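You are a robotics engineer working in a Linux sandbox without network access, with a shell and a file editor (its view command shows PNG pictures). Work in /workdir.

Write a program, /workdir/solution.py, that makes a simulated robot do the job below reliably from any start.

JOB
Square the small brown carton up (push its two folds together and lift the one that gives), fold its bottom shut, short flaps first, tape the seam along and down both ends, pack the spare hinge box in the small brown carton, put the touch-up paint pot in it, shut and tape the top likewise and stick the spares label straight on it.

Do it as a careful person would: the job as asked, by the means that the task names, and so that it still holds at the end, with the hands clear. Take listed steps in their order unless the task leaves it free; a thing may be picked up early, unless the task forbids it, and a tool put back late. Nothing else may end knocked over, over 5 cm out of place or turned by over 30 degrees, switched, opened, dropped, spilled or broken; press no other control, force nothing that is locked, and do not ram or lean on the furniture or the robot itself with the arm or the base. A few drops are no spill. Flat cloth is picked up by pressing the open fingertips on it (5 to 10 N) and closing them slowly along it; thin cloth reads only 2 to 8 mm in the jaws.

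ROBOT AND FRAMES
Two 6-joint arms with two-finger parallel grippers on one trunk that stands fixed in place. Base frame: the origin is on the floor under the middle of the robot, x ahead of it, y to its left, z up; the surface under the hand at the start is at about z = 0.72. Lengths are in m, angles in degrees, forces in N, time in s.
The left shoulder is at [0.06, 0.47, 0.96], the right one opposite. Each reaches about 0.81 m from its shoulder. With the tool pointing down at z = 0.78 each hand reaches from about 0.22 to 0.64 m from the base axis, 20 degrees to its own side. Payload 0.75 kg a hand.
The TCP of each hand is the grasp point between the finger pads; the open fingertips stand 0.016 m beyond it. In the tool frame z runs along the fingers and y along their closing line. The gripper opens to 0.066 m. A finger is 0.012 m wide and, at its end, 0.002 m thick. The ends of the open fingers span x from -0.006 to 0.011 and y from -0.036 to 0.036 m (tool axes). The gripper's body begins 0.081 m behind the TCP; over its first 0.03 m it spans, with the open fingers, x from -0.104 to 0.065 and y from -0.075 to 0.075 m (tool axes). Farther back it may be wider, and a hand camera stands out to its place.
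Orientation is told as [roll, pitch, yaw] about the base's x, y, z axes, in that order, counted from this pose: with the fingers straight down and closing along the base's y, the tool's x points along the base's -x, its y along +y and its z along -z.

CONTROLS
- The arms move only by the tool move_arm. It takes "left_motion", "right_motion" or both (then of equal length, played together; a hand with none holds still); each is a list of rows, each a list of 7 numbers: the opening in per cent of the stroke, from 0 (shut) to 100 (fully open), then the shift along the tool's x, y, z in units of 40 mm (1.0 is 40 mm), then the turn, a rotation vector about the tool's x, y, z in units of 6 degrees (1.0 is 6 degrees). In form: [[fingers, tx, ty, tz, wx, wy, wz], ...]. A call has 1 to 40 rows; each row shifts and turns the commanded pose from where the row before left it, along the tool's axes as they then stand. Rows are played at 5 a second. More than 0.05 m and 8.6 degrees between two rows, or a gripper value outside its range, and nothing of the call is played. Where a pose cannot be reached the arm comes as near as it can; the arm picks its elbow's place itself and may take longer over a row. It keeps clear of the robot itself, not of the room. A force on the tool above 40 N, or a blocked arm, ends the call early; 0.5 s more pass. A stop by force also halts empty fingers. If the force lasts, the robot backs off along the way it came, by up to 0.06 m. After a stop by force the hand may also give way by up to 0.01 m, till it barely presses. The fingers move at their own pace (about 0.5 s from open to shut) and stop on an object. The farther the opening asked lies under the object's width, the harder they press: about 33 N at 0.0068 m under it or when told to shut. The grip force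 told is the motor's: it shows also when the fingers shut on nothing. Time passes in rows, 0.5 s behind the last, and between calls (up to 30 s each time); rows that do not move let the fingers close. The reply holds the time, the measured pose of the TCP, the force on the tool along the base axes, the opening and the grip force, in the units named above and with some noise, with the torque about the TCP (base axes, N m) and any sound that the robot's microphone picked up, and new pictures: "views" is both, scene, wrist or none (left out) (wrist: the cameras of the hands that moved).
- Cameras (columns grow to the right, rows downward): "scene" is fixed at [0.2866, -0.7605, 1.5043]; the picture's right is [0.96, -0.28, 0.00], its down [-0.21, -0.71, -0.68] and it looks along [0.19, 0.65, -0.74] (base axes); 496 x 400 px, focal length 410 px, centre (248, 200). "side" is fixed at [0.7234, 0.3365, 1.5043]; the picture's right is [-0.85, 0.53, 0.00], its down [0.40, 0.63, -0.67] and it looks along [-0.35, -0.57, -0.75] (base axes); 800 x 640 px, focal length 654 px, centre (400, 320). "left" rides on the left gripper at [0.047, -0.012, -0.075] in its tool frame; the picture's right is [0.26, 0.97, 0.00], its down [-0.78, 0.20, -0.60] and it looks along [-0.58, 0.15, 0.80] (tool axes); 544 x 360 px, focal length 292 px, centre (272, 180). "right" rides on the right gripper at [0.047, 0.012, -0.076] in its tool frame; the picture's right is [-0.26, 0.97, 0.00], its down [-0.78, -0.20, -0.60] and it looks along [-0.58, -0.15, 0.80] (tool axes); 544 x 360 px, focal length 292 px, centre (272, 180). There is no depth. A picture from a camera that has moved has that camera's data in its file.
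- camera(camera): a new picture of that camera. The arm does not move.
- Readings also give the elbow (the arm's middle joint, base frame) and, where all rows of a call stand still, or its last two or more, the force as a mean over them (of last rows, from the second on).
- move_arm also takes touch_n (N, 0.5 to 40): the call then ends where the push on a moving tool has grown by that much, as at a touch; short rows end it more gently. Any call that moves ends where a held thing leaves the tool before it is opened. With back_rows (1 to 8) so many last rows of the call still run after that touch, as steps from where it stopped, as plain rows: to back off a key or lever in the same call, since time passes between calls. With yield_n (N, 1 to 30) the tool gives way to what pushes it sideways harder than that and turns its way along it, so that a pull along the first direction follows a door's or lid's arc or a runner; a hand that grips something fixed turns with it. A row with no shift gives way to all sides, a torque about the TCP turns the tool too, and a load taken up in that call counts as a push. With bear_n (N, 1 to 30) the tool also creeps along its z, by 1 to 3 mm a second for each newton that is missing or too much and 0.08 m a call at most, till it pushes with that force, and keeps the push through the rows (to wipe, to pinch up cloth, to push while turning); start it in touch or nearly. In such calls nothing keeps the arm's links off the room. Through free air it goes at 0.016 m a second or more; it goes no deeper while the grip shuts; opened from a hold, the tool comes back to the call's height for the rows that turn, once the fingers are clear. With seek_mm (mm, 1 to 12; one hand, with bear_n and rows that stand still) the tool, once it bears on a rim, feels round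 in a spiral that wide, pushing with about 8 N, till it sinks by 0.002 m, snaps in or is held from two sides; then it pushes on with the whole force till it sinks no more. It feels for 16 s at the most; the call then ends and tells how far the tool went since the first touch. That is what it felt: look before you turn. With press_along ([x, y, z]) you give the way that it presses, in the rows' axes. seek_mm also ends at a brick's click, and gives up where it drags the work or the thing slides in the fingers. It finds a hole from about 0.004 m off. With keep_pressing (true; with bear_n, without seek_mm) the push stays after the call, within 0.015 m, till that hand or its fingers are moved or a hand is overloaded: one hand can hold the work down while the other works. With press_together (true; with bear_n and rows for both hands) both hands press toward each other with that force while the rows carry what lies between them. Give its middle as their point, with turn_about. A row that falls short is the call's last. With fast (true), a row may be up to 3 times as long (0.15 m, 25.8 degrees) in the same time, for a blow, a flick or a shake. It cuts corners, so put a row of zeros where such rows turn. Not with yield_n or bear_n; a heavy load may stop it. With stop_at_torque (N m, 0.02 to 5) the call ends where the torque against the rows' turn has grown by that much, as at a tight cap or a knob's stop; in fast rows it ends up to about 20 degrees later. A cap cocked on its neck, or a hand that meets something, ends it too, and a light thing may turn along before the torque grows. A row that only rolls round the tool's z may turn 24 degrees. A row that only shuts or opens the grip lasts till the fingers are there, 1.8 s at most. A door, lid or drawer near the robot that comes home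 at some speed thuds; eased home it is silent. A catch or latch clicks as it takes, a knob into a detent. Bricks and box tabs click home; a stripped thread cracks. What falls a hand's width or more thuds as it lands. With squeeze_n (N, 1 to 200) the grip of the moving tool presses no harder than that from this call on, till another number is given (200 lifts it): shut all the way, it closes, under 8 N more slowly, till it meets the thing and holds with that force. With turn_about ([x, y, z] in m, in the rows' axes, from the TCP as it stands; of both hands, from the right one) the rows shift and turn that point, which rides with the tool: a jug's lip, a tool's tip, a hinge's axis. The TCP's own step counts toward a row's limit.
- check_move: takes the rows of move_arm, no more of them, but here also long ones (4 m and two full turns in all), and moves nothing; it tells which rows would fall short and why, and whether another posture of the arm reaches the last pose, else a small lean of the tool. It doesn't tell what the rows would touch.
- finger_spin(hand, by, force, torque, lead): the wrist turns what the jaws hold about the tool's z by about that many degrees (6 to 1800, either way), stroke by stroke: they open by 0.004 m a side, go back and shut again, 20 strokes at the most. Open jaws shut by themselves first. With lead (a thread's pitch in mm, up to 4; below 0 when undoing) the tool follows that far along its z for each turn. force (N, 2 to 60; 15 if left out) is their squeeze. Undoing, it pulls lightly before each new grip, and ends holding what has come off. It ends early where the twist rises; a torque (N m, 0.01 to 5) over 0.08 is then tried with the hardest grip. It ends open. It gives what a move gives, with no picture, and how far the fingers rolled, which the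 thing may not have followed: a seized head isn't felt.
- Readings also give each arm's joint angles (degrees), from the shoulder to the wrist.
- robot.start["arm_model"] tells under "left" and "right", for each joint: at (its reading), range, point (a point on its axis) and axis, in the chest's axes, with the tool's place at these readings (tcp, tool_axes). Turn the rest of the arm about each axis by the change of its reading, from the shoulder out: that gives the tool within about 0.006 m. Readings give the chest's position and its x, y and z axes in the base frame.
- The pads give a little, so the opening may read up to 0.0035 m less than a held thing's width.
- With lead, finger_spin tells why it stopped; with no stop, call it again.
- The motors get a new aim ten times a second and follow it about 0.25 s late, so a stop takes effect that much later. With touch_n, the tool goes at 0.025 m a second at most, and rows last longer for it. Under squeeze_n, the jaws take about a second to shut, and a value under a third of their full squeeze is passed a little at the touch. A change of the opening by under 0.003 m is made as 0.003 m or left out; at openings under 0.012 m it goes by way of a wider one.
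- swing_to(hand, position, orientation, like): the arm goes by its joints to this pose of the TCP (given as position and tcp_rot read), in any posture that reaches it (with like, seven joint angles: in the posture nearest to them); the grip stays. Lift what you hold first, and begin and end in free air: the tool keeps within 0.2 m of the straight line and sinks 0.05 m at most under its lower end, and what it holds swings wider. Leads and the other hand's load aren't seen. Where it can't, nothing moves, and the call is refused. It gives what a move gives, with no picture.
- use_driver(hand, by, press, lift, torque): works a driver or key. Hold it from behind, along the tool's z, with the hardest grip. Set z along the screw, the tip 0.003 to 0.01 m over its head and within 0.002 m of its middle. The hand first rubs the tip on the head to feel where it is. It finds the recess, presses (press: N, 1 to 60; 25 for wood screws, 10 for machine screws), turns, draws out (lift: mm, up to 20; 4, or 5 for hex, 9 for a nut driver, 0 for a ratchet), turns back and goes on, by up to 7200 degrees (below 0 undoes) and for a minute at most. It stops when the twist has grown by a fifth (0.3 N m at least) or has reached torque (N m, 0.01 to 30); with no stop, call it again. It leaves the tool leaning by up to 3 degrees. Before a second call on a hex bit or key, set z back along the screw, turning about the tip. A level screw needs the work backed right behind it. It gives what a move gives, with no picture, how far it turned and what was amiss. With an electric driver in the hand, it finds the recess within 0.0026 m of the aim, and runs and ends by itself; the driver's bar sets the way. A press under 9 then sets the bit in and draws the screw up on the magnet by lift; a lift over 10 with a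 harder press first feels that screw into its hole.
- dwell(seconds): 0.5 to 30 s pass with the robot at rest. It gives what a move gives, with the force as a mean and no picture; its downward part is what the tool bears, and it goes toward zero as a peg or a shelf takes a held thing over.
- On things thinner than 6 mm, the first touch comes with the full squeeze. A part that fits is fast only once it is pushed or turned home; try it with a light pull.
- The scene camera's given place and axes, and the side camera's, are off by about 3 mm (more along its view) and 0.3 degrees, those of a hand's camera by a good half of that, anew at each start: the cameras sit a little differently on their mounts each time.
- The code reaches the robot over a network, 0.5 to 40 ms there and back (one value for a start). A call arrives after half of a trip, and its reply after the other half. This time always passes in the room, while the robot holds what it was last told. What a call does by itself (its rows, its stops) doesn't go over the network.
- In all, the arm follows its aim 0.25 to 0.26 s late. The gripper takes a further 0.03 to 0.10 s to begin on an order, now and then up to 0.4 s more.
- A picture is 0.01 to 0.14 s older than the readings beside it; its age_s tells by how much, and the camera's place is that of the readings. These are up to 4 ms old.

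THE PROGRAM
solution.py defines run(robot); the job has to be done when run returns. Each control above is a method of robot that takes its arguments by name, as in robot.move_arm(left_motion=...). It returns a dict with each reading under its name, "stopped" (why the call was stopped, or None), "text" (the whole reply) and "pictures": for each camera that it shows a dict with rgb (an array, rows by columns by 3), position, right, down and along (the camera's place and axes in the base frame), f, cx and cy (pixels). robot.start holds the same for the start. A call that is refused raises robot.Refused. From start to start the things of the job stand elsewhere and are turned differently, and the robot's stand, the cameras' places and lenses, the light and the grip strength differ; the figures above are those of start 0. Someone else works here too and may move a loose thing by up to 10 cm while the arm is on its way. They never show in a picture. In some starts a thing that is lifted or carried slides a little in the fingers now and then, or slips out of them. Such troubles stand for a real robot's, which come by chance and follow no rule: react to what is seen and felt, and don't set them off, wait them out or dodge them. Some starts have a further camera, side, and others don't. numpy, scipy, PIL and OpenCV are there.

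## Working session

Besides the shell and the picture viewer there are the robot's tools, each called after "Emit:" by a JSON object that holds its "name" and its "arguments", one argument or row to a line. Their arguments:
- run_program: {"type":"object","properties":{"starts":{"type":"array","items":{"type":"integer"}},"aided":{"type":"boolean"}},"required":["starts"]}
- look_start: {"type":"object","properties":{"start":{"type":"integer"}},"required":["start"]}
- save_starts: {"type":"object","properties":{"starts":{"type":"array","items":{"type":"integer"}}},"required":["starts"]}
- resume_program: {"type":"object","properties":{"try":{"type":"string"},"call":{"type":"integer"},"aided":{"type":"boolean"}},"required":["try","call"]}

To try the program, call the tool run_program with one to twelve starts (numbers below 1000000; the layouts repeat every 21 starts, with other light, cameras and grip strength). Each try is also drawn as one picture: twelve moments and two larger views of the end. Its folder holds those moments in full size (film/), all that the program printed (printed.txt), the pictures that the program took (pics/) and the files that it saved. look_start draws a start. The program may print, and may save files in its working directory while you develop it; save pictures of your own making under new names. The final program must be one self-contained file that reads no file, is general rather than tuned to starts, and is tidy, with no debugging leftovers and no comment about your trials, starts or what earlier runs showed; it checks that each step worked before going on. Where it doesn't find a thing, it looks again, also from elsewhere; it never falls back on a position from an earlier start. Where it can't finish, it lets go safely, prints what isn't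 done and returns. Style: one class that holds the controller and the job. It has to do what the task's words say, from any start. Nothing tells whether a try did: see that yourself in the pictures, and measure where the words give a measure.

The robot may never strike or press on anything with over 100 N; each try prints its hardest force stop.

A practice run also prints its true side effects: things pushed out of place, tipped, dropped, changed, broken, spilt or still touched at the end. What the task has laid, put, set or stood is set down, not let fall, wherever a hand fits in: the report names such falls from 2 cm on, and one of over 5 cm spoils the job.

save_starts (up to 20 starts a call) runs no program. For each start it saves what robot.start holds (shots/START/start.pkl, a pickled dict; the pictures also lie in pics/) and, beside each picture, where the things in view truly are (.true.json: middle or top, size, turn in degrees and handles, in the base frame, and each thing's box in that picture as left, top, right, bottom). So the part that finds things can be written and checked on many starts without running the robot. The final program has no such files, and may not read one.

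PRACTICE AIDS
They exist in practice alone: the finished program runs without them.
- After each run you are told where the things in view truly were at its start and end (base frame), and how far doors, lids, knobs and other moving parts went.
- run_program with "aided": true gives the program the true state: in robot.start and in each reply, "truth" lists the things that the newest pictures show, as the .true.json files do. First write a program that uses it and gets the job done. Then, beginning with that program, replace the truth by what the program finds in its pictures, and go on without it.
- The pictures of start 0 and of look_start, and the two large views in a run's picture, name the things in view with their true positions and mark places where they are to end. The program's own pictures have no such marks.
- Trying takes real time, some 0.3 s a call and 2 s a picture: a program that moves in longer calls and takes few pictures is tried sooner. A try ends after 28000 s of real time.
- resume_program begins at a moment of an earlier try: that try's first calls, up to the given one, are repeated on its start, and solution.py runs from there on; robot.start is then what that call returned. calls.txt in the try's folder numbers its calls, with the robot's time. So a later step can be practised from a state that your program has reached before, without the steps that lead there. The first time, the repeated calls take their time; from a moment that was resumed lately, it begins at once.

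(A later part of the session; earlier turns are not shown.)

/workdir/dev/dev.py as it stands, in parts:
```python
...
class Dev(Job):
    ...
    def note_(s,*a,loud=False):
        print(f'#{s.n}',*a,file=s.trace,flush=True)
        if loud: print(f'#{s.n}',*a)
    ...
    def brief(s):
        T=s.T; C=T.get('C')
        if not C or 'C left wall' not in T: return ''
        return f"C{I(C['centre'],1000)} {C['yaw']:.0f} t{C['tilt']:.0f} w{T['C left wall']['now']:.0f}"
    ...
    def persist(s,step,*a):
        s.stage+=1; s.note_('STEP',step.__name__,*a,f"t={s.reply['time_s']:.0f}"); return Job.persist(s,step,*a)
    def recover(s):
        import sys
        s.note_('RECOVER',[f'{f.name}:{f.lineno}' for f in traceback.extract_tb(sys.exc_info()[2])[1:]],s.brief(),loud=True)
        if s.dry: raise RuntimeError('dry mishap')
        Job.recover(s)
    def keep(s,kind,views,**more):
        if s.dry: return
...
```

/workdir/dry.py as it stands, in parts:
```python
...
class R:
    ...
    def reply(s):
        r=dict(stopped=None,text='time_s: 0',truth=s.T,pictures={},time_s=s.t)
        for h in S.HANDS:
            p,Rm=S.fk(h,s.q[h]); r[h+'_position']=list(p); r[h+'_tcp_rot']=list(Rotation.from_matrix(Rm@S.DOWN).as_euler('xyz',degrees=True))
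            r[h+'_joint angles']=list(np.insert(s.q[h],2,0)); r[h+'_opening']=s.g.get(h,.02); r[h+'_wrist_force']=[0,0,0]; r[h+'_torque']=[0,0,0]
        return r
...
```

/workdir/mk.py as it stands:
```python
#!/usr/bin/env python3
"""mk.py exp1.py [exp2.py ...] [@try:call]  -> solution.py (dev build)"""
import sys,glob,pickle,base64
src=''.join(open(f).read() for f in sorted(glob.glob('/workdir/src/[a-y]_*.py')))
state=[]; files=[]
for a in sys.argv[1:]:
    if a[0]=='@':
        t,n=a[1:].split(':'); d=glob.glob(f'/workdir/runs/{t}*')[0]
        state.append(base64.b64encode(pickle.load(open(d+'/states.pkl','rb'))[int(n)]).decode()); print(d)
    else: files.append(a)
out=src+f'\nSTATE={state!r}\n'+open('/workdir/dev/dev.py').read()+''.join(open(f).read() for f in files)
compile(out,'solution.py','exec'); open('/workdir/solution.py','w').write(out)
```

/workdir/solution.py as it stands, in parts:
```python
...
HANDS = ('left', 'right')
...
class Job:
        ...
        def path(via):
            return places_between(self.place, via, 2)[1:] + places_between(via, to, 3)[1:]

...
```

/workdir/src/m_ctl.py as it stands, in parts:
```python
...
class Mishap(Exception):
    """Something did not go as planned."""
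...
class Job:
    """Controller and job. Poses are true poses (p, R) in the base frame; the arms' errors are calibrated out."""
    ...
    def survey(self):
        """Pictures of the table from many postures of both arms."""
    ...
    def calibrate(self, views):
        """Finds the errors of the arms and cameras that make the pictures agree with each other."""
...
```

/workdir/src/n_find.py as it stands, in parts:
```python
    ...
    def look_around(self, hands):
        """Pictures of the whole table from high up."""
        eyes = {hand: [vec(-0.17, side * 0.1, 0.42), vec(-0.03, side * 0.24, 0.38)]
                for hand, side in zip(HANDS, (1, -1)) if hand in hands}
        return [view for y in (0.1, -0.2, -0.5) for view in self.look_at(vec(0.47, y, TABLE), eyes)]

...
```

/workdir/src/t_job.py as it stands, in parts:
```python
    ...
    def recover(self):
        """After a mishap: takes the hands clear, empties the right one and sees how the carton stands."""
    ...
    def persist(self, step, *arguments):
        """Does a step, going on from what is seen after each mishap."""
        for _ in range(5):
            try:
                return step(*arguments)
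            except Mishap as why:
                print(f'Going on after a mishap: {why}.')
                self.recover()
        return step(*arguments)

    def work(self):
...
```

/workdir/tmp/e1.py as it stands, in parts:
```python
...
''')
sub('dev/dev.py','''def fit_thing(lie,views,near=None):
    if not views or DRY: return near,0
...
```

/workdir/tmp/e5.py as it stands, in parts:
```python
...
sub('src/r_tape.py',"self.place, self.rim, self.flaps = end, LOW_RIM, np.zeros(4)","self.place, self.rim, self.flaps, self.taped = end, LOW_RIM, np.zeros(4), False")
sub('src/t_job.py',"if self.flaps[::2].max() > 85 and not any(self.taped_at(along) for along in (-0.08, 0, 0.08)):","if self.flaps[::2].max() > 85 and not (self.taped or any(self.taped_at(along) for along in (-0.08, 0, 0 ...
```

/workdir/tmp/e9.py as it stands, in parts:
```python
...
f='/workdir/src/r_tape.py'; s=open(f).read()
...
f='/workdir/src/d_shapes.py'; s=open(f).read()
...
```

```bash
cd /workdir && cat src/m_ctl.py
```

```text
# ------------------------------------------------------------ the controller

# Spread of the unknowns: camera mount (mm, degrees), then the arm's errors as links() takes them.
ARM_SPREAD = vec(*[1.7] * 3, *[0.17] * 3, 1.2, 0.6, 0.8, 3, 2, 3, 3, 3, 2, 0.25, 0.25, 1.5, 1.5, 1.5)
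ERROR_SPREAD = {'left': ARM_SPREAD, 'right': ARM_SPREAD, 'scene': vec(3, 3, 6, 0.3, 0.3, 0.3)}
# The soft joints (N m a degree) give way to a weight that the motors leave unborne (N, at a point on the tool),
# and come to rest some degrees short of their aim.
STIFFNESS = vec(1.3, 3.2, 3.2, 1.0, 1.0, 0.19)
UNBORNE = 6.0, -Z * 0.14
FRICTION = vec(0.03, 0.7, 0.48, 0.25, 0.2, 0.18)
SURVEY = {
    'left': [(63, 16, 94, -14, 58, 2), (64, 10, 81, -21, 83, -8), (22, 40, 45, 23, 110, -53),
             (29, -16, 104, 4, 72, -68), (-4, 1, 122, 79, 85, 6), (-2, 22, 83, 75, 94, 41),
             (53, 2, 106, 4, 30, 128), (52, 12, 98, 0, 72, 40)],
    'right': [(43, -15, 108, -2, 70, 91), (31, -16, 138, 48, 33, 27), (-25, 27, 75, 72, 105, 56),
              (-49, -15, 124, 61, 102, 10), (31, 47, 40, -5, 109, -29), (54, -3, 114, -55, 94, -40),
              (-17, -33, 121, 2, 68, -97), (0, -8, 112, 0, 78, -5)],
}
# Where the hands' cameras look at the carton from: always, when a hand looks alone, and to see the carton's ends.
EYES = {'left': vec(-0.1, 0.26, 0.34), 'right': vec(-0.1, -0.26, 0.34)}
LONE_EYES = {'left': vec(0.13, 0.3, 0.27), 'right': vec(0.13, -0.24, 0.3)}
END_EYES = {'left': vec(-0.22, 0.16, 0.3), 'right': vec(0.22, -0.2, 0.3)}
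PARK = vec(15, -25, 100, 0, 90, 0)
OPEN, SHUT = 100.0, 0.0
# How well a shape has to fit the pictures for the thing to count as seen.
CLEAR = 0.19
SLACK = {hand: np.zeros(3) for hand in HANDS}


class Mishap(Exception):
    """Something did not go as planned."""


class Unseen(Mishap):
    """A thing is nowhere to be seen."""


class Job:
    """Controller and job. Poses are true poses (p, R) in the base frame; the arms' errors are calibrated out."""

    def __init__(self, robot):
        self.robot = robot
        self.reply = robot.start
        self.error = {name: np.zeros(len(spread)) for name, spread in ERROR_SPREAD.items()}
        self.grip = {hand: OPEN for hand in HANDS}
        self.command, self.goal, self.trim, self.way, self.press = {}, {}, {}, {}, {}
        self.load = {hand: (0.0, np.zeros(3)) for hand in HANDS}
        self.carried = {hand: NOTHING for hand in HANDS}
        self.point = {hand: Z * TIP for hand in HANDS}
        self.held = {hand: None for hand in HANDS}
        self.unsure = set()
        # The things: their places, their bulk, and the poses that set them down where they were taken from.
        self.things, self.blocks, self.way_back, self.doubted = {}, {}, {}, None
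        self.lie, self.packed, self.spare_place = {name: name for name in THINGS}, set(), None
        self.gun_home, self.gun_astray, self.in_hand = None, False, inverse(GUN_GRASP)
        self.flip, self.label_laid, self.aside = 1, False, 0.0
        # The carton: flaps holds the folds of its upper ones; the right, near, left and far one.
        self.lying, self.place, self.shear, self.rim, self.flaps = True, np.zeros(3), 2.0, HIGH_RIM, np.zeros(4)
        self.taped, self.passes, self.views, self.doubts = False, 0, [], []
        for hand in HANDS:
            self.start_from_reading(hand)

    # ----- readings

    def call(self, control, **arguments):
        try:
            reply = getattr(self.robot, control)(**arguments)
        except self.robot.Refused as why:
            raise Mishap(why) from why
        if 'left_position' in reply:
            self.reply = reply
        return reply

    def joints(self, hand):
        return np.delete(np.array(self.reply[hand + '_joint angles'], float), 2)

    def read_pose(self, hand):
        turn = Rotation.from_euler('xyz', self.reply[hand + '_tcp_rot'], degrees=True).as_matrix()
        return np.array(self.reply[hand + '_position'], float), turn @ DOWN

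    def pose(self, hand):
        """Where the tool truly is."""
        return corrected(hand, self.joints(hand), self.error[hand][6:], *self.read_pose(hand))

    def aim(self, hand):
        """Where the tool was last sent."""
        return fk(hand, self.goal[hand], self.error[hand][6:])

    def opening(self, hand):
        return self.reply[hand + '_opening']

    def force(self, hand):
        return np.array(self.reply[hand + '_wrist_force'], float)

    def start_from_reading(self, hand):
        """Rows are steps from the last command, which after a stop is known only roughly."""
        self.unsure.add(hand)
        self.command[hand] = self.read_pose(hand)
        self.goal[hand] = self.joints(hand)
        self.trim[hand] = np.zeros(6)
        self.way[hand] = np.zeros(6)
        self.press[hand] = np.zeros(3)

    def take_stop(self, hands):
        """Goes on from where a call has fallen short. Only a flap that leaves the fingers is no mishap."""
        why = self.reply['stopped'] or ''
        for hand in HANDS if why else hands:
            self.start_from_reading(hand)
        if 'left the tool' in why:
            hand = 'left' if 'left hand' in why else 'right' if 'right hand' in why else list(hands)[0]
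            why = self.held[hand] and self.lose(hand)
        if why:
            raise Mishap(why)

    def lose(self, hand):
        """Notes that a thing has fallen from a hand, and puts that into words."""
        name = self.held[hand]
        if name in self.things:
            self.things[name] = vec(*placed_balls(self.pose(hand), self.carried[hand])[0, :2], self.things[name][2])
        self.release(hand)
        return f'the {name} has slipped out of the fingers'

    def release(self, hand):
        """Notes that a hand is empty again."""
        name, self.held[hand] = self.held[hand], None
        self.load[hand], self.carried[hand], self.point[hand] = (0.0, np.zeros(3)), NOTHING, Z * TIP
        if name in self.things:
            self.note(name, self.things[name])

    def send(self, hand, q):
        """Gives a hand in free air its command as a whole pose, in the posture of the joint readings q."""
        way = np.clip(self.way[hand] + (q - self.goal[hand]) / 0.3, -1, 1)
        p, R = fk(hand, q + self.lead(hand, q, np.zeros(3)) + FRICTION * way)
        turn = Rotation.from_matrix(R @ DOWN).as_euler('xyz', degrees=True)
        try:
            reply = self.call('swing_to', hand=hand, position=p.tolist(), orientation=turn.tolist(),
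                              like=np.insert(q, 2, 0).tolist())
        except Mishap:
            return False
        if reply['stopped'] or np.abs(self.joints(hand) - q).max() > 20:
            self.take_stop([hand])
            return False
        self.command[hand], self.goal[hand], self.way[hand] = (p, R), q, way
        self.unsure.discard(hand)
        return True

    # ----- motion

    def solve(self, hand, pose, near=None):
        q = ik(hand, pose[0], pose[1], self.goal[hand] if near is None else near, self.error[hand][6:])
        if q is None or joint_margin(q) < 1:
            raise Mishap(f'the {hand} hand cannot reach {np.round(pose[0], 2)}')
        return q

    def follow(self, lines, near, speed):
        """Joint rows {hand: q} from near along straight lines {hand: (pose, pose)}, the hands in step; they end
        with None where a pose is out of reach. Rows get shorter where a nearly straight wrist has to spin."""
        full = 1 / max(self.steps(*line, speed) for line in lines.values())
        rows, done, step = [near], 0.0, full
        while done < 1 - 1e-6:
            share = min(done + step, 1)
            row = {hand: ik(hand, *between(*line, share), rows[-1][hand], self.error[hand][6:])
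                   for hand, line in lines.items()}
            if any(q is None for q in row.values()):
                return rows[1:] + [None]
            if step > full / 7 and max(np.abs(q - rows[-1][hand]).max() for hand, q in row.items()) > 22:
                step /= 2
            else:
                rows, done, step = rows + [row], share, min(2 * step, full)
        return rows[1:]

    def room(self, hand, q, poses):
        """How freely, in degrees, the joints go from q through these poses; below 1 where they cannot."""
        path = [q]
        for line in zip([fk(hand, q, self.error[hand][6:])] + poses, poses):
            rows = self.follow({hand: line}, {hand: path[-1]}, 1.0)
            if rows[-1] is None:
                return -99
            path += [row[hand] for row in rows]
        return min(min(joint_margin(q), 2 + abs(q[4]), 75 - np.abs(q - last).max())
                   for last, q in zip([q] + path, path))

    def posture(self, hand, poses):
        """Joint readings for the first pose, in a wrist posture that lasts through the others."""
        choices = [ik(hand, *poses[0], q, self.error[hand][6:]) for q in ik_all(hand, *poses[0])]
        choices = [(self.room(hand, q, poses[1:]), q) for q in choices if q is not None]
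        if not choices or max(room for room, q in choices) < 1:
            raise Mishap(f'the {hand} hand cannot reach {np.round(poses[0][0], 2)}')
        return max(choices, key=lambda c: min(c[0], 15) - np.abs(c[1] - self.goal[hand]).max() / 30)[1]

    def best_way(self, hand, ways, blocks, like):
        """Of some (merit, poses), the one that the arm follows most freely and clear of some blocks, in a posture
        near to like. Tells the joint readings at its start, too."""
        choices = []
        for merit, way in ways:
            gap = min(gap_to_blocks(balls_at(pose), blocks) for pose in way)
            for q in ik_all(hand, *way[0]):
                freedom = min(self.room(hand, q, way[1:]), 12) - np.abs(q - like)[3:].max() / 100
                space = 600 * min(gap, 0.01) + 200 * min(self.clearance(hand, q), 0.02)
                choices.append((merit + freedom + space, q, way))
        if not choices:
            raise Mishap(f'the {hand} hand cannot reach the work')
        _, q, way = max(choices, key=lambda choice: choice[0])
        return self.solve(hand, way[0], q), way

    @staticmethod
    def steps(a, b, speed):
        """How many rows the way from pose a to pose b takes; at speed 1 a row is 30 mm or 6.5 degrees."""
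        return max(1, int(np.ceil(max(norm(b[0] - a[0]) / 0.03, angle_between(a[1], b[1]) / 6.5) / speed - 1e-3)))

    def by_joints(self, hand, q_from, q_to, speed=1.0):
        poses = [fk(hand, q_from + (q_to - q_from) * k / 8) for k in range(9)]
        pace = max(max(norm(b[0] - a[0]) / 0.03, angle_between(a[1], b[1]) / 6.5) for a, b in zip(poses, poses[1:]))
        n = max(1, int(np.ceil(max(pace * 8, np.abs(q_to - q_from).max() / 10) / speed)))
        return [q_from + (q_to - q_from) * k / n for k in range(1, n + 1)]

    def by_lines(self, stops, speed=1.0):
        """Joint rows along straight lines through the poses of stops {hand: poses}, the hands in step."""
        rows, now = [{hand: self.goal[hand] for hand in stops}], {hand: self.aim(hand) for hand in stops}
        for leg in range(max(len(poses) for poses in stops.values())):
            to = {hand: poses[min(leg, len(poses) - 1)] for hand, poses in stops.items()}
            rows += self.follow({hand: (now[hand], to[hand]) for hand in stops}, rows[-1], speed)
            if rows[-1] is None or any(joint_margin(q) < 1 or np.abs(q - last[hand]).max() > 75
                                       for last, row in zip(rows, rows[1:]) for hand, q in row.items()):
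                raise Mishap('a pose is out of reach')
            now = to
        return {hand: [row[hand] for row in rows[1:]] for hand in stops}

    def lead(self, hand, q, press):
        """How far the soft joints must be aimed ahead to bear their load and to press (N, tool axes)."""
        torques = sum(joint_torques(hand, q, Z * weight, centre)
                      for weight, centre in (UNBORNE, self.load[hand]) if weight)
        if press.any():
            torques += joint_torques(hand, q, fk(hand, q)[1] @ press, self.point[hand])
        return torques / STIFFNESS + self.trim[hand]

    def pushing(self, hand, direction):
        """How hard a hand pushes in a direction: what it was told, less what its joints have spent by running past
        their goal. The joints with the least friction count most."""
        levers = joint_torques(hand, self.goal[hand], direction, self.point[hand])
        weights = levers / (STIFFNESS * (FRICTION + 0.05)) ** 2
        spent = STIFFNESS * (self.joints(hand) - self.goal[hand])
        return direction @ self.aim(hand)[1] @ self.press[hand] - weights @ spent / (weights @ levers)

    def play(self, rows, grip=None, press=None, rest=0, gradually=False, **options):
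        """Plays joint rows {hand: [q]}, aiming ahead of sag and friction. Tells whether they all ran.

        press {hand: force in the tool's axes} is reached over the first rows and lasts till it is changed.
        grip {hand: per cent} is asked for at once, or gradually over the rows.
        """
        before, grip_before = dict(self.press), dict(self.grip)
        self.grip.update(grip or {})
        self.press.update(press or {})
        count = max(len(qs) for qs in rows.values()) + rest
        motions, states = {}, {}
        for hand, qs in rows.items():
            (p0, R0), q0, way = self.command[hand], self.goal[hand], self.way[hand]
            motions[hand], states[hand] = [], []
            for k, q in enumerate(list(qs) + [qs[-1] if len(qs) else q0] * (count - len(qs))):
                way = np.clip(way + (q - q0) / 0.3, -1, 1)
                force = before[hand] + (self.press[hand] - before[hand]) * min(1, (k + 1) / min(count, 4))
                p, R = fk(hand, q + self.lead(hand, q, force) + FRICTION * way) if len(qs) else (p0, R0)
                shift, turn = R0.T @ (p - p0), np.degrees(log_rot(R0.T @ R))
                shift, turn = shift * min(1, 0.049 / (norm(shift) + 1e-9)), turn * min(1, 8.5 / (norm(turn) + 1e-9))
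                fingers = np.interp(k + 1, [0, len(qs) if gradually else 1], [grip_before[hand], self.grip[hand]])
                motions[hand].append([float(fingers), *(shift / 0.04).tolist(), *(turn / 6).tolist()])
                p0, R0, q0 = p0 + R0 @ shift, R0 @ rotvec(np.radians(turn)), q
                states[hand].append(((p0, R0), q0, way))
        for first in range(0, count, 40):
            last = min(first + 40, count) - 1
            for hand in rows:
                self.command[hand], self.goal[hand], self.way[hand] = states[hand][last]
            reply = self.call('move_arm', **{hand + '_motion': motions[hand][first:last + 1] for hand in rows},
                              **options)
            if reply['stopped'] or 'out of reach' in reply['text']:
                self.take_stop(rows)
                return False
        for hand in rows:
            if np.abs(self.goal[hand] - self.joints(hand)).max() > 20:  # the wrist has taken another posture
                self.goal[hand] = self.solve(hand, self.aim(hand), self.joints(hand))
        return True

    def move(self, speed=1.0, left=None, right=None, push=None, **options):
        """Moves one hand or both along straight lines; each is given a pose or a list of poses.

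        push {hand: force in the base's axes} is what the hands press with from now on.
        Where a flap slips off a finger and so stops the call, they go on from the nearest pose.
        """
        stops = {hand: way if isinstance(way, list) else [way]
                 for hand, way in zip(HANDS, (left, right)) if way is not None}
        for hand in push or {}:
            stops.setdefault(hand, [self.aim(hand)])
        press = {hand: stops[hand][-1][1].T @ force for hand, force in (push or {}).items()}
        for _ in range(4):
            if self.play(self.by_lines(stops, speed), press=press, **options) or not self.reply['stopped']:
                break
            leader = max(stops, key=lambda hand: len(stops[hand]))
            passed = np.argmin([norm(p - self.pose(leader)[0]) for p, R in stops[leader]])
            stops = {hand: poses[min(passed, len(poses) - 1):] for hand, poses in stops.items()}

    def stay(self, **push):
        """Hands in touch stay where they have got to, and press with just the given force."""
        for hand in push:
            self.goal[hand], self.way[hand], self.trim[hand] = self.joints(hand), np.zeros(6), np.zeros(6)
        self.move(push=push, rest=1)

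    def shift(self, hand, step, speed=1.0, **options):
        p, R = self.aim(hand)
        self.move(speed, **{hand: (p + step, R)}, **options)

    def swing(self, left=None, right=None, speed=1.0, **options):
        """Moves one hand or both by their joints, in free air: to joint readings, to a pose,
        or to the first of a list of poses that are to follow."""
        rows = {}
        for hand, to in zip(HANDS, (left, right)):
            if to is not None:
                self.trim[hand] = np.zeros(6)
                q = to if isinstance(to, np.ndarray) else self.posture(hand, to if isinstance(to, list) else [to])
                rows[hand] = self.by_joints(hand, self.goal[hand], q, speed)
        return self.play(rows, **options)

    def balls(self, hand, q):
        return arm_balls(hand, q, self.error[hand][6:], np.vstack([hand_balls(0.066), self.carried[hand]]))

    def obstacles(self, *but):
        return [one for name, blocks in self.blocks.items() if name not in but for one in blocks]

    def clearance(self, hand, q, other=None):
        """The least gap between this arm at joint readings q and the room, the things and the other arm."""
        other_hand = HANDS[hand == 'left']
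        balls = self.balls(hand, q)
        return min(gap_to_blocks(balls, FIXTURES + self.obstacles()),
                   gap_between(balls, self.balls(other_hand, self.goal[other_hand] if other is None else other)))

    def twist(self, hand, q):
        """The torque of a load about the closing line. Only above zero does the gripper's body stop it from turning."""
        weight, centre = self.load[hand]
        return weight * np.cross(centre, fk(hand, q)[1][2])[1]

    def route(self, hand, q_to):
        """Joint readings by way of which the arm gets to q_to with room to spare; or None."""
        q_from = self.goal[hand]
        ends = [(q, self.clearance(hand, q)) for q in (q_from, q_to)]
        least_twist = min(self.twist(hand, q_from), self.twist(hand, q_to), 0) - 0.06

        def free(a, b):
            n = int(np.abs(b - a).max() / 4) + 2
            for k in sorted(range(1, n), key=lambda k: k % 4):
                q = a + (b - a) * k / n
                need = min([0.03] + [gap - 0.004 + 0.001 * np.abs(q - end).max() for end, gap in ends])
                if self.clearance(hand, q) < need or self.twist(hand, q) < least_twist:
                    return False
            return True

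        def raised(q, by):
            return np.clip(q + vec(-0.4 * by * np.sign(q[0]), -by, 0, 0, 0, 0), JOINT_LOW + 2, JOINT_HIGH - 2)

        detours = [[]] + [[raised((q_from + q_to) / 2, by)] for by in (10, 20, 35)]
        detours += [[raised(q_from, by), raised(q_to, by)] for by in (10, 20, 35, 50)]
        detours += [[vec(*PARK[:3], *q_from[3:]), vec(*PARK[:3], *q_to[3:])],
                    [raised(q_from, 20), vec(*PARK[:3], *q_from[3:]), vec(*PARK[:3], *q_to[3:]), raised(q_to, 20)]]
        random = np.random.default_rng(0)
        detours += [[raised(q + random.normal(size=6) * vec(12, 8, 15, 25, 25, 25), 20) for q in (q_from, q_to)]
                    for _ in range(150)]
        for way in detours:
            stops = [q_from]
            for q in way + [q_to]:
                a = stops[-1]
                if a[4] * q[4] < 0:  # the wrist passes its straight posture with the other joints at rest
                    middle = a + (q - a) * a[4] / (a[4] - q[4])
                    stops += [middle + vec(0, 0, 0, 0, bend * np.sign(a[4]), 0) for bend in (14, -18)]
                stops.append(q)
            if all(free(a, b) for a, b in zip(stops, stops[1:])):
                return stops
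        return None

    def take_route(self, hand, stops, speed, **options):
        """Goes through the joint readings of a route. Tells whether the arm got to its end."""
        rows = []
        for a, b in zip(stops, stops[1:]):
            if a[4] * b[4] > 0:
                rows += self.by_joints(hand, a, b, speed)
            elif self.play({hand: rows or [a]}, **options):
                self.send(hand, b)
                rows = list(np.linspace(self.goal[hand], b, 5)[1:])
            else:
                return False
        return self.play({hand: rows}, **options) and np.abs(self.goal[hand] - stops[-1]).max() < 1

    def travel(self, left=None, right=None, speed=1.2, grip=None, **options):
        """Like swing, but round whatever is in the way; one arm after the other."""
        targets = {hand: to if isinstance(to, np.ndarray) else self.posture(hand, to if isinstance(to, list) else [to])
                   for hand, to in zip(HANDS, (left, right)) if to is not None}
        for hand in sorted(targets, key=lambda hand: -self.clearance(hand, targets[hand])):
            fingers = {hand: (grip or {}).get(hand, self.grip[hand])}
            for _ in range(3):
                self.trim[hand] = np.zeros(6)
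                stops = self.route(hand, targets[hand])
                if stops is None:
                    raise Mishap(f'the {hand} arm finds no free way')
                if self.take_route(hand, stops, speed, grip=fingers, **options):
                    break
            else:
                raise Mishap(f'the {hand} arm does not get to its place')
            if hand in self.unsure:
                self.send(hand, targets[hand])

    def settle(self, *hands, within=0.0015):
        """Makes up for what the soft joints lag behind their goal. For use in free air."""
        for _ in range(3):
            off = [hand for hand in hands if norm(self.pose(hand)[0] - self.aim(hand)[0]) > within
                   or angle_between(self.pose(hand)[1], self.aim(hand)[1]) > 1.0]
            if not off:
                break
            for hand in off:
                lag = np.clip(self.goal[hand] - self.joints(hand), -2, 2)
                lag[np.abs(lag) < 0.08] = 0
                self.trim[hand] = np.clip(self.trim[hand] + 0.9 * lag, -2, 2)
                self.way[hand] = np.clip(self.way[hand] + lag / 0.3, -1, 1)
            self.play({hand: [self.goal[hand]] for hand in off}, rest=1)

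    def fingers(self, left=None, right=None, **options):
        grip = {hand: value for hand, value in zip(HANDS, (left, right)) if value is not None}
        self.play({hand: [] for hand in grip}, grip=grip, rest=3, **options)

    def let_go(self, *hands):
        self.fingers(**{hand: OPEN for hand in hands})
        self.move(0.7, **{hand: backed(self.aim(hand), 0.06) for hand in hands})

    def withdraw(self, *hands):
        """Takes hands up and out of the way."""
        self.travel(**{hand: vec(*PARK[:3], *self.goal[hand][3:]) for hand in hands})

    # ----- cameras

    def placed(self, view):
        view['p'], view['R'] = camera_pose(view, self.error[view['name']])
        return view

    def look(self, name):
        picture = self.call('camera', camera=name)['pictures'][name]
        readings = (self.joints(name), self.opening(name)) if name in HANDS else ()
        return self.placed(make_view(name, picture, *readings))

    def survey(self):
        """Pictures of the table from many postures of both arms."""
        views = []
        for k, (left, right) in enumerate(zip(SURVEY['left'], SURVEY['right'])):
            self.swing(vec(*left), vec(*right), speed=1.2, rest=2)
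            views += [self.look(hand) for hand in HANDS]
            if k == 3:
                views.append(self.look('scene'))
        return views

    def calibrate(self, views):
        """Finds the errors of the arms and cameras that make the pictures agree with each other."""
        names = list(ERROR_SPREAD)
        spread = np.concatenate([ERROR_SPREAD[name] for name in names])
        cuts = np.cumsum([len(ERROR_SPREAD[name]) for name in names])[:-1]
        pairs = [(a, b, *match(a, b, 50)) for a, b in itertools.combinations(views, 2)]
        pairs = [pair for pair in pairs if len(pair[2]) >= 6]

        def residuals(x):
            self.error = dict(zip(names, np.split(x, cuts)))
            for view in views:
                self.placed(view)
            return np.concatenate([epipolar_error(a, b, rays(a, pa), rays(b, pb)) for a, b, pa, pb in pairs])

        x = np.concatenate([self.error[name] for name in names])
        for scale in (20, 10, 5, 2.5, 1.5, 1, 1):
            r = residuals(x)
            jacobian = np.array([(residuals(x + e * 1e-3) - r) / 1e-3 for e in np.eye(len(x))]).T
            step = np.zeros(len(x))
            for _ in range(8):
                weight = 1 / (1 + ((r + jacobian @ step) / scale) ** 2) ** 2 / max(scale, 1.5) ** 2
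                step = -np.linalg.solve(jacobian.T @ (jacobian * weight[:, None]) + np.diag(spread ** -2.0),
                                        jacobian.T @ (weight * r) + x / spread ** 2)
            x = x + step
        return int(np.sum(np.abs(residuals(x)) < 1.5))
```

```bash
cd /workdir && cat src/n_find.py
```

```text
    # ----- finding things

    def vantage(self, hand, eye, target):
        """Joint readings that put the hand's camera at eye, looking at target; or None."""
        mount, turn = CAMERA_MOUNT[hand]
        choices = []
        for roll in range(0, 360, 15):
            R = frame(target - eye, x=rot(Z, roll) @ X) @ turn.T
            choices += [q for q in ik_all(hand, eye - R @ mount, R)
                        if joint_margin(q) > 6 and q[2] > 55 and abs(q[4]) > 15]
        choices.sort(key=lambda q: abs(q[3]) + abs(q[5]) / 2 + 60 * (q[4] < 0))
        return next((q for q in choices if self.clearance(hand, q) > 0.04), None)

    def look_at(self, target, eyes):
        """Pictures of a point: eyes {hand: [where its camera goes, from the point]}, and the scene camera's."""
        views = []
        for k in range(max(len(offsets) for offsets in eyes.values())):
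            hands = []
            for hand, offsets in eyes.items():
                q = self.vantage(hand, target + offsets[k], target) if k < len(offsets) else None
                if q is not None:
                    self.travel(**{hand: q}, grip={hand: OPEN}, rest=2)
                    hands.append(hand)
            views += [self.look(name) for name in hands + ['scene'] * (k == 0)]
        return views

    def look_around(self, hands):
        """Pictures of the whole table from high up."""
        eyes = {hand: [vec(-0.17, side * 0.1, 0.42), vec(-0.03, side * 0.24, 0.38)]
                for hand, side in zip(HANDS, (1, -1)) if hand in hands}
        return [view for y in (0.1, -0.2, -0.5) for view in self.look_at(vec(0.47, y, TABLE), eyes)]

    def see_all(self):
        """Calibrates the arms and cameras, and finds the flat carton and the other things."""
        views = self.survey()
        self.calibrate(views)
        for more in range(3):
            views += self.look_around(HANDS) if more else []
            missing = [] if self.find_flat_carton(views) else ['carton']
            for name in [name for name in THINGS if name not in self.things]:
                place, quality = fit_thing(name, views)
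                if quality > CLEAR:
                    self.note(name, place)
                elif name != 'leaflet' or not more:
                    missing.append(name)
            if not missing:
                self.spare_place = self.things['box']
                return
        raise Mishap('not to be seen: ' + ', '.join(missing))

    def find_flat_carton(self, views):
        """Finds the flat carton, and shifts the calibrated frame up or down until it lies on the table."""
        def shape(x):
            return posed(carton_shape(lying_panels(x[:3], self.shear)), (Z * (x[3] + 0.0012), np.eye(3)))

        x = fit(views, shape, (*ALL_OVER[0], 0, 0), (*ALL_OVER[1], 48, 0), (0.012, 0.012, 4, 0.006))[0]
        x, quality = fit(views, shape, x, (0.006, 0.006, 1, 0.008), (0.003, 0.003, 1, 0.002))
        if quality < 0.13:
            return False
        down = -Z * x[3] * 1000
        for hand in HANDS:
            self.error[hand][12:15] += down
        self.error['scene'][:3] += down @ next(view['R0'] for view in views if view['name'] == 'scene')
        for view in views:
            self.placed(view)
        self.place = x[:3]
        self.note_carton()
        return True

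    def pick_out(self, name, views, near, least=CLEAR, walls=None):
        """Notes where and how a thing lies if it shows in some pictures, and tells whether it does:
        on the table, or else between the carton's walls."""
        fits = {lie: fit_thing(lie, views, near, walls) for lie in SHAPES if lie.startswith(name)}
        lie = max(fits, key=lambda lie: fits[lie][1] * (1.1 if lie == name else 1))
        place, quality = fits[lie]
        shows = quality > least and self.is_inside(place) == (walls is not None)
        if shows:
            self.lie[name] = lie
            self.note(name, place)
        return shows

    def shows_inside(self, name, least):
        """Looks into the open carton for the box or the pot."""
        views = self.look_at(at(self.place, height=0.03), dict(right=[vec(-0.09, 0, 0.33), vec(0.05, 0, 0.33)]))
        panels = standing_panels(self.place, self.rim, self.flaps)
        return self.pick_out(name, [view for view in views if view['name'] == 'right'], self.place, least,
                             np.vstack([panels[::3], panels[2::3]]))

    def find(self, name, hand):
        """Looks for a thing from above where it was last seen, failing that all over the table and in the carton."""
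        near, side = self.things[name], 1 if hand == 'left' else -1
        views = self.look_at(at(near, height=0.03), {hand: [vec(-0.1, 0, 0.3), vec(-0.02, side * 0.16, 0.27)]})
        if not (self.pick_out(name, views, near) or self.pick_out(name, views + self.look_around([hand]), None)
                or name in SIZES and self.shows_inside(name, 0.14)):
            raise Unseen(f'the {name} is not to be seen')
        return self.things[name]

    def still_there(self, name, hand):
        """A last look before a grasp. Where that is unclear, the thing has to be found at the same place again."""
        place, doubted = self.things[name], self.doubted
        quality = fit([self.look(hand)], lambda x: shape_at(self.lie[name], x), place,
                      (0.008, 0.008, 0), (0.004, 0.004, 2))[1]
        self.doubted = None if quality > 0.23 else place
        return quality > 0.23 or doubted is not None and norm(at(place) - at(doubted)) < 0.008

    def fit_carton(self, views, spans):
        """The carton's place and shear within spans of its last place, and how well it shows there."""
        def shape(x):
            return carton_shape(lying_panels(x[:3], x[3]) if self.lying
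                                else standing_panels(x[:3], self.rim, self.flaps, x[3]))

        shear, span, step = (52, 50, 5) if self.lying else (90, 12, 6)
        return fit(views, shape, (*self.place, shear), (*spans, span), (0.012, 0.012, 4, step))

    def see_carton(self, *hands, ends=False):
        """Looks at the carton with the free hands: its place, its shear and its flaps."""
        self.note_carton()
        target = at(self.place, 0, -0.06 * cosd(self.shear) if self.lying else 0, self.height() * 0.6)
        eyes = [EYES] + [LONE_EYES] * (len(hands) == 1) + [END_EYES] * ends
        views = self.look_at(target, {hand: [eye[hand] for eye in eyes] for hand in hands})
        near, wide = self.fit_carton(views, (0.024, 0.024, 8)), self.fit_carton(views, (*MOVED, 24))
        x, quality = wide if wide[1] > 1.25 * near[1] else near
        if quality < (0.22 if self.lying else 0.15):
            views += self.look_around(hands)
            x, quality = self.fit_carton(views, (0.24, 0.3, 48 if self.lying else 88))
            if quality < 0.1:
                raise Unseen('the carton is not to be seen')
        self.place, self.shear, self.views = x[:3], x[3], views
        for k in range(0 if self.lying or self.taped else 4):
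            if k % 2 == 0 or self.flaps[k] < 85 or self.flaps[::2].max() < 20:
                fold, quality = flap_fold(views, self.place, self.rim, self.flaps, self.shear, k)
                if quality > 0.2 and (k % 2 or self.flaps[k] < 85) or quality > 0.24 and fold < 62:
                    self.flaps[k] = fold
        self.note_carton()
        for name in {'box', 'pot', 'gun'} & set(self.blocks):
            place, quality = fit_thing(self.lie[name], views, self.things[name])
            if quality > 0.22 and norm(at(place) - at(self.things[name])) > 0.02:
                self.note(name, place)

    def is_at(self, place, distance, turn, along=None):
        """Whether the carton is near a place; along its heading, it may be allowed another distance."""
        off = rot(Z, -place[2]) @ (at(self.place) - at(place))
        return norm(off / (along or distance, distance, 1)) < 1 and abs(self.place[2] - place[2]) < turn

    def is_inside(self, place):
        return (np.abs(rot(Z, -self.place[2]) @ (at(place) - at(self.place))) < (LONG / 2, SHORT / 2, 1)).all()

    def height(self):
        """The height of the carton's highest edge above the table."""
        if self.lying:
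            return SHORT * sind(self.shear) + 2 * CARD
        return self.rim + CARD + FLAP * max(0.0, cosd(self.flaps).max())

    def note_carton(self):
        """Enters the carton among the obstacles."""
        height = self.height()
        if self.lying:
            skew = SHORT * cosd(self.shear)
            middle, size = at(self.place, 0, -skew / 2, height / 2), (WALL + 2 * FLAP, LONG + abs(skew), height)
        else:
            middle, size = at(self.place, 0, 0, height / 2), (LONG + 2 * CARD, SHORT + 2 * CARD, height)
        self.blocks['carton'] = [block(middle, size, self.place[2])]

    def note(self, name, place):
        """Enters a thing's place, and the thing among the obstacles."""
        self.things[name] = place
        self.blocks[name] = [block(at(place, *middle), size, place[2]) for middle, size in BULK[self.lie[name]]]

    def gap(self, balls):
        """The least gap between some balls and the robot's stand or the things, the carton aside."""
        return gap_to_blocks(np.vstack(balls), FIXTURES[1:] + self.obstacles('carton'))

    def roomiest(self, best, bulk, xs, ys, headings, spare_reach=None):
        """The place near the best one, give or take xs, ys and headings, where the balls bulk(place) have room
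        and the elbows have spare_reach(place) degrees to spare."""
        def merit(place):
            gaps = [self.gap([balls]) for balls in bulk(place)] + ([spare_reach(place) / 1000] if spare_reach else [])
            gaps = np.minimum(gaps, 0.02)
            return gaps.min() + 0.3 * gaps.mean() - 0.04 * norm((place - best) * vec(1, 1, 0.003))
        return max((best + step for step in itertools.product(xs, ys, headings)), key=merit)
```

```bash
cd /workdir && cp -r src old/src_091b && cat tmp/ed.py && python3 - <<'E'
import re
def sub(f,a,b):
    s=open(f).read(); assert s.count(a)==1,(f,a,s.count(a)); open(f,'w').write(s.replace(a,b))
sub('src/t_job.py','''        for _ in range(5):
            try:
                return step(*arguments)
            except Mishap as why:
                print(f'Going on after a mishap: {why}.')
                self.recover()
        return step(*arguments)
''','''        for attempt in range(6):
            try:
                if attempt:
                    self.recover()
                return step(*arguments)
            except Mishap as why:
                print(f'Mishap: {why}.')
        raise Mishap('one step has failed too often')
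''')
sub('src/t_job.py','''        except Mishap as why:
            print(f'Giving up: {why}.')
''','''        except Exception as why:  # whatever has gone wrong, the hands still let go safely
            print(f'Giving up: {why}.')
''')
sub('src/n_find.py','''        views = self.survey()
        self.calibrate(views)
''','''        views = self.survey()
        if self.calibrate(views) < 1000:
            views += self.survey()
            self.calibrate(views)
''')
sub('src/m_ctl.py','''        """Finds the errors of the arms and cameras that make the pictures agree with each other."""
''','''        """Finds the errors of the arms and cameras that make the pictures agree, and tells in how many points."""
''')
sub('dev/dev.py','''        s.stage+=1; s.note_('STEP',step.__name__,*a,f"t={s.reply['time_s']:.0f}"); return Job.persist(s,step,*a)
''','''        s.stage+=1; s.note_('STEP',step.__name__,*a,f"t={s.reply['time_s']:.0f}")
        def logged(*a):
            try: return step(*a)
            except Mishap as e:
                s.note_('RECOVER',[f'{f.name}:{f.lineno}' for f in traceback.extract_tb(e.__traceback__)[1:]],s.brief(),loud=True); raise
        return Job.persist(s,logged,*a)
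''')
sub('dev/dev.py','''        import sys
        s.note_('RECOVER',[f'{f.name}:{f.lineno}' for f in traceback.extract_tb(sys.exc_info()[2])[1:]],s.brief(),loud=True)
''','')
E
cat dev/x.py; cat dryall.sh; cat src/p_square.py
```

```text
def sub(f,a,b,n=1):
    f='/workdir/'+f; s=open(f).read(); assert s.count(a)>=1,(f,a[:60]); assert n==0 or s.count(a)==1,('many',f,a[:60]); open(f,'w').write(s.replace(a,b))
def cut(f,a,b,new):
    """replace from the start of a up to (not including) b"""
    f='/workdir/'+f; s=open(f).read(); i=s.index(a); j=s.index(b,i+1) if b else len(s); open(f,'w').write(s[:i]+new+s[j:])
def experiment(c):
    if STATE:
        skip=[c.stage-1]; persist=c.persist; c.see_all=lambda:None; c.stage=0
        def later(*a):
            if skip[0]>0: skip[0]-=1; c.stage+=1
            else: persist(*a)
        Dev.persist_,Dev.persist=Dev.persist,lambda s,*a:later(*a); persist=lambda *a:Dev.persist_(c,*a); del c.see_all; Dev.see_all=lambda s:None
    c.work()
#!/bin/bash
cd /workdir; seq 0 19 | xargs -P2 -I{} sh -c './dry.py {} | grep "ERR\|WARN\|RECOV\|Giving\|again" | cut -c1-260 | sed "s/^/{}: /"'

    # ----- squaring up

    @staticmethod
    def backstop(place, off=0.0, height=0.0, roll=0.0):
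        """The shut left fingers at the lying carton's left fold."""
        a, b = axes(place)
        R = rot(Z, 20) @ frame(-Z * cosd(40) - b * sind(40), x=-a) @ rot(Z, roll)
        return fingertip(at(place, -0.015, LONG / 2 + off, height), R, x=0.005, y=0.002)

    @staticmethod
    def straddle(place, across, height, tilt, finger):
        """The open right fingers astride the right fold; finger is -1 for the outer one and 1 for the inner."""
        a, b = axes(place)
        R = frame(b * sind(tilt) - Z * cosd(tilt), x=-a)
        return fingertip(at(place, -0.01, across, height), R, y=0.034 * finger)

    def lifter(self, place, radius, rise, tilt=32):
        """The outer right fingertip's edge on the right fold, as that swings about the nearest crease."""
        across, height = -LONG / 2 - radius * cosd(rise) - 0.001, CARD + radius * sind(rise) - 0.0005
        return self.straddle(place, across, height, tilt, -1)

    def squaring_place(self):
        """Where the flat carton and the hands at its folds have the most room."""
        def bulk(place):
            return [balls_on(lying_panels(place, 2)), balls_on(lying_panels(moved(place, 0, 0.012), 85)),
                    balls_at(self.backstop(place, 0.012), 0), balls_at(self.lifter(place, SHORT + 0.012, 0)),
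                    balls_at(self.straddle(place, -LONG / 2 - SHORT - 0.02, 0.03, 30, -1))]
        return self.roomiest(vec(0.335, -0.06, 0), bulk, (0, 0.015), np.arange(-8, 5) / 100, (0, -4, 4))

    def drag_flat(self, to):
        """Slides the flat carton to a place under the fingertips of both hands."""
        def hands(place, up=0.0):
            turn = rot(Z, place[2])
            lean = leaning(turn @ vec(-0.6, 1, 0), 22)
            return {'left': fingertip(at(place, -0.02, 0.085, 0.008 + up), lean, x=0.005),
                    'right': fingertip(at(place, -0.02, -0.2, 0.011 + up), turn @ DOWN)}

        def path(via):
            return places_between(self.place, via, 2)[1:] + places_between(via, to, 3)[1:]

        vias = [(self.place + to) / 2] + [moved(self.place, -0.02, side) for side in (0.015, -0.015)]
        via = max(vias, key=lambda via: sum(min(self.gap([balls_on(lying_panels(p, 2))]), 0.01) for p in path(via)))
        stops = [hands(place) for place in path(via)]
        self.travel(**ways(hands(self.place, 0.06), hands(self.place), *stops), grip=dict(left=OPEN, right=OPEN))
        self.move(0.6, **hands(self.place, 0.008))
        self.move(0.3, **hands(self.place), push=dict(left=-Z * 4, right=-Z * 4), rest=3)
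        pull = unit(at(to) - at(self.place) + X * 1e-6) * 2 - Z * 4
        self.move(0.5, **ways(*stops), push=dict(left=pull, right=pull), rest=1)
        self.move(0.5, **ways(hands(to, 0.005), hands(to, 0.06)), push=SLACK)
        self.place = to

    def plant(self, right, roll=0.0):
        """Sets the left fingers on the table just off the left fold, and takes the right hand to the first
        of the poses that are to follow. Returns the carton's place once it is pushed against the fingers."""
        off = 0.012
        self.travel(left=[self.backstop(self.place, off + 0.02, 0.08), self.backstop(self.place, off, 0, roll)],
                    right=[shifted(right[0], Z * 0.09)] + right, grip=dict(left=SHUT, right=OPEN))
        self.move(0.6, left=self.backstop(self.place, off, 0.012, roll), right=shifted(right[0], Z * 0.012))
        self.settle(*HANDS)
        self.move(0.2, left=self.backstop(self.place, off, -0.003, roll), right=right[0], rest=2)
        self.stay(left=-Z * 5)
        return moved(self.place, 0, off - CARD)

    def span(self):
        """The distance between the fingertips of the two hands."""
        left, right = (p + R[:, 2] * TIP for p, R in map(self.pose, HANDS))
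        return norm(left - right)

    def crack(self, roll):
        """Pushes the flat carton's folds together and lifts the right one, until the tube opens.

        It opens only if the fingers' edges bear on the folds close to their creases, so the right
        fingertip takes its height from the table.
        """
        b = axes(self.place)[1]
        start = self.lifter(self.place, SHORT + 0.012, -0.8)
        place = self.plant([shifted(start, -Z * 0.003), self.lifter(self.place, 0.163, 75)], roll)
        level = Z * (self.pose('right')[0][2] - start[0][2])
        on = shifted(self.lifter(place, SHORT, self.shear), level)
        miss = 0.0
        for _ in range(4):
            self.move(0.3, right=shifted(on, -b * 0.02 - Z * miss), push=dict(right=b * 0), rest=1)
            self.move(0.2, right=shifted(on, -Z * miss), push=dict(right=b * 4), rest=2)
            high = self.pose('right')[0][2] - on[0][2]
            if abs(high) < 0.0013:
                break
            miss += 0.8 * high
        level = level + b * np.clip((self.pose('right')[0] - on[0]) @ b, -0.008, 0.008)
        self.move(push=dict(left=-Z * 5 - b * 7, right=b * 11), rest=3)
        flat = self.span()
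        self.move(0.25, right=[shifted(self.lifter(place, SHORT, rise), level) for rise in (10, 19, 27)], rest=1)
        arc = [shifted(self.lifter(place, 0.166, rise, tilt), level)
               for rise, tilt in ((35, 32), (50, 28), (65, 22), (78, 16))]
        if self.span() < flat - 0.004:
            self.move(0.4, right=arc[:2], push=dict(left=-Z * 5 - b * 2, right=b * 3))
            self.move(0.4, right=arc[2:], push=dict(right=b * 2))
            self.move(0.6, right=arc[-2::-1], push=dict(right=b * 0))
        self.move(0.4, right=[self.lifter(place, SHORT, 14), self.lifter(place, 0.195, 10)],
                  push=dict(left=-Z * 4, right=b * 0))
        self.shift('right', Z * 0.08 - b * 0.01)
        self.move(0.6, left=self.backstop(place, 0.04, 0.08), push=dict(left=b * 0))
        self.place, self.shear = place, 18

    def bend_square(self):
        """Pushes the opened tube square and on as far as its creases go, after which it stays square."""
        def pushing(place, rise):
            radius, tilt = np.interp(rise, [15, 60, 90], [0.158, 0.14, 0.125]), np.interp(rise, [60, 80], [30, 45])
            across = -LONG / 2 - radius * cosd(rise) - 0.002 * sind(rise)
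            return self.straddle(place, across, radius * sind(rise), tilt, -1)

        def bending(place, shear):
            across = -LONG / 2 - SHORT * cosd(shear) + 0.033 / sind(shear / 2) - 0.002
            return self.straddle(place, across, SHORT * sind(shear) + 0.005, 45 - 0.62 * (shear - 90), 1)

        b, first = axes(self.place)[1], max(self.shear - 4, 9)
        rises = np.linspace(first, 90, 7)
        start = shifted(pushing(self.place, first), -b * 0.03)
        place = self.plant([start] + [pushing(self.place, rise) for rise in rises] + [bending(self.place, 135)])
        self.move(0.4, right=[pushing(place, rise) for rise in rises], push=dict(right=b * 2))
        self.move(0.3, right=bending(place, 92), push=dict(right=-Z * 13 + b), rest=3)
        self.move(0.15, left=[self.backstop(place, 0.007, 0.003), self.backstop(place, 0.02, 0.025)],
                  push=dict(left=b * 0))
        # The tube is about to lean far to the left: it goes to the right until it has room for that.
        to = self.roomiest(place, lambda p: [balls_on(lying_panels(p, shear)) for shear in (110, 135)],
                           (0,), -np.arange(14) / 100, (0,))
        if to[1] < place[1]:
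            self.move(0.2, left=self.backstop(place, 0.003, 0.025), push=dict(left=-b * 3), rest=1)
            self.move(push=dict(right=-Z * 2 + b * 2), rest=1)
            self.move(0.4, left=self.backstop(to, 0.003, 0.025), right=bending(to, 90))
            self.move(0.2, right=bending(to, 92), push=dict(right=-Z * 13 + b), rest=4)
        self.move(0.7, left=[self.backstop(to, 0.03, 0.04), self.backstop(to, 0.1, 0.28)], push=dict(left=b * 0))
        self.move(0.4, right=[bending(to, shear) for shear in (100, 110)], push=dict(right=-Z * 13 + b * 2))
        self.move(0.4, right=[bending(to, shear) for shear in (120, 128, 135)], push=dict(right=-Z * 7 + b * 2))
        self.call('dwell', seconds=6)
        self.move(0.4, right=[bending(to, shear) for shear in (125, 115, 105, 100)], push=dict(right=-Z * 2))
        self.move(0.3, right=backed(bending(to, 95), 0.03), push=dict(right=b * 0))
        self.shift('right', Z * 0.05 - b * 0.03)
        self.place, self.shear = moved(to, 0, -0.005), 90

    def square_up(self):
        rolls = itertools.cycle((0, -10, 10))
        for _ in range(10):
            if self.shear > 78:
                return
            to = self.squaring_place()
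            if self.shear > 8:
                self.bend_square()
            elif not self.is_at(to, 0.012, 3):
                self.drag_flat(to)
            else:
                self.crack(next(rolls))
            self.see_carton(*HANDS)
        raise Mishap('the carton does not stay square')

    # ----- moving the carton between the hands

    def slide(self, to, side, half, height):
        """Slides the carton to a place between the fingertips of both hands, on its walls that lie half away
        from its middle; side is the heading of the left one, from the carton's."""
        def hands(place, off=0.0):
            middle, out = at(place, height=height), rot(Z, place[2] + side) @ X
            return {hand: fingertip(middle + out * sign * (half + off), leaning(out * sign, 42), x=-0.005)
                    for hand, sign in zip(HANDS, (1, -1))}

        def pressing(place):
            out = rot(Z, place[2] + side) @ X
            return dict(left=-out * 3, right=out * 3)

        stops = [hands(place) for place in places_between(self.place, to, 4)]
        wide = hands(self.place, 0.02)
        self.travel(**ways(both(wide, backed, 0.08), wide, *stops), grip=dict(left=OPEN, right=OPEN))
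        self.move(0.7, **wide)
        self.move(0.3, **stops[0], push=pressing(self.place), rest=2)
        self.move(0.5, **ways(*stops[1:]), push=pressing(to), rest=1)
        self.move(0.6, **ways(hands(to, 0.02), both(hands(to, 0.02), backed, 0.08)), push=SLACK)
        self.place = to

    @staticmethod
    def pinching(middle, out, half, lean, tilt):
        """Both hands' open fingertips on two opposite walls: the left one's faces out. The fingers point a
        little toward lean, and lie side by side across it."""
        poses = {}
        for hand, sign in zip(HANDS, (1, -1)):
            R, edge = frame(-sign * out * cosd(tilt) + lean * sind(tilt), x=-lean), 0.005 * np.clip(tilt / 5, -1, 1)
            poses[hand] = fingertip(middle + out * sign * half - lean * edge, R, x=edge)
        return poses

    def pinch_and_turn(self, stops, half, force):
        """Takes the carton between both hands through stops (middle, out, lean, tilt) and lets it go."""
        def hands(stop, off=0.0):
            return self.pinching(stop[0], stop[1], half + off, *stop[2:])

        def pressing(stop):
            return dict(left=-stop[1] * force, right=stop[1] * force)

        wide = hands(stops[0], 0.022)
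        self.travel(**ways(both(wide, shifted, Z * 0.1), wide, *map(hands, stops)), grip=dict(left=OPEN, right=OPEN))
        self.move(0.7, **wide)
        self.settle(*HANDS)
        self.move(0.3, **hands(stops[0]))
        self.move(push=pressing(stops[0]), rest=4)
        for stop in stops[1:]:
            self.move(0.5, **hands(stop), push=pressing(stop))
            if self.span() < 2 * half - 0.035:
                raise Mishap('the carton is not between the hands')
        self.move(push=SLACK, rest=3)
        wide = hands(stops[-1], 0.025)
        self.move(0.4, **wide)
        self.move(**both(wide, shifted, Z * 0.12))

    def pinched_bulk(self, stop, half):
        """Balls on the hands at a stop of pinch_and_turn."""
        return np.vstack([balls_at(pose) for pose in self.pinching(stop[0], stop[1], half, *stop[2:]).values()])

    def stand_up(self):
        """Stands the square tube on its top flaps."""
        if not self.lying:
            return
        self.square_up()
        half = LONG / 2 + CARD

        def taking(place):
            a, b = axes(place)
            return at(place, 0, -SHORT / 2 * cosd(self.shear), SHORT / 2 + CARD + 0.008), b, a, 10

        def rolled(place, height, roll):
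            a, b = axes(place)
            return at(place, height=height), b, rot(b, roll) @ a, 10

        def lying_bulk(place):
            return [balls_on(lying_panels(place, 90)), self.pinched_bulk(taking(place), half + 0.015)]

        def rolling(place):
            return [rolled(place, 0.2, roll) for roll in (15, 50, 90)] + [
                rolled(place, FLAP + WALL / 2 + up, 90) for up in (0.02, 0)]

        def rolling_bulk(place):
            tubes = [tube_panels(middle - np.cross(lean, out) * SHORT / 2, frame(np.cross(lean, out), x=lean), 90,
                                 np.zeros((2, 4))) for middle, out, lean, _ in rolling(place)]
            return [balls_on(np.vstack(tubes)), self.pinched_bulk(rolling(place)[-1], half + 0.02)]

        ys = np.arange(-9, 4) / 100
        to = self.roomiest(vec(0.335, -0.06, 0), lying_bulk, (0, 0.015), ys, (0,))
        if self.gap(lying_bulk(self.place)) < min(self.gap(lying_bulk(to)), 0.015) - 0.008 or abs(self.place[2]) > 12:
            self.slide(to, 90, half, 0.035)
            self.see_carton(*HANDS)
        end = self.roomiest(vec(0.36, -0.07, 0), rolling_bulk, (-0.01, 0, 0.015), ys, (0,))
        first = taking(self.place)
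        self.pinch_and_turn([first, (first[0] + Z * 0.06, *first[1:])] + rolling(end), half, 10)
        self.lying, self.place, self.rim, self.flaps = False, end - vec(0, 0, 90), HIGH_RIM, np.zeros(4)
        self.see_carton(*HANDS)
```

```bash
cd /workdir && python3 - <<'E'
import sys; sys.path.insert(0,'tmp')
from ed import *
sub('src/n_find.py','''            views += self.survey()
            self.calibrate(views)
''','''            views += self.look_around(HANDS)
            self.calibrate(views)
''')
E
awk 'length>120{print FILENAME": "FNR}' src/*.py; ./mk.py dev/x.py && ./dryall.sh; cat src/[a-y]_*.py > solution.py; python3 -c "import ast;ast.parse(open('solution.py').read())"; python3 -m pyflakes solution.py 2>&1 | head; wc solution.py
```

```text
python3.13: No module named pyflakes
  2309  14665 116962 solution.py
```

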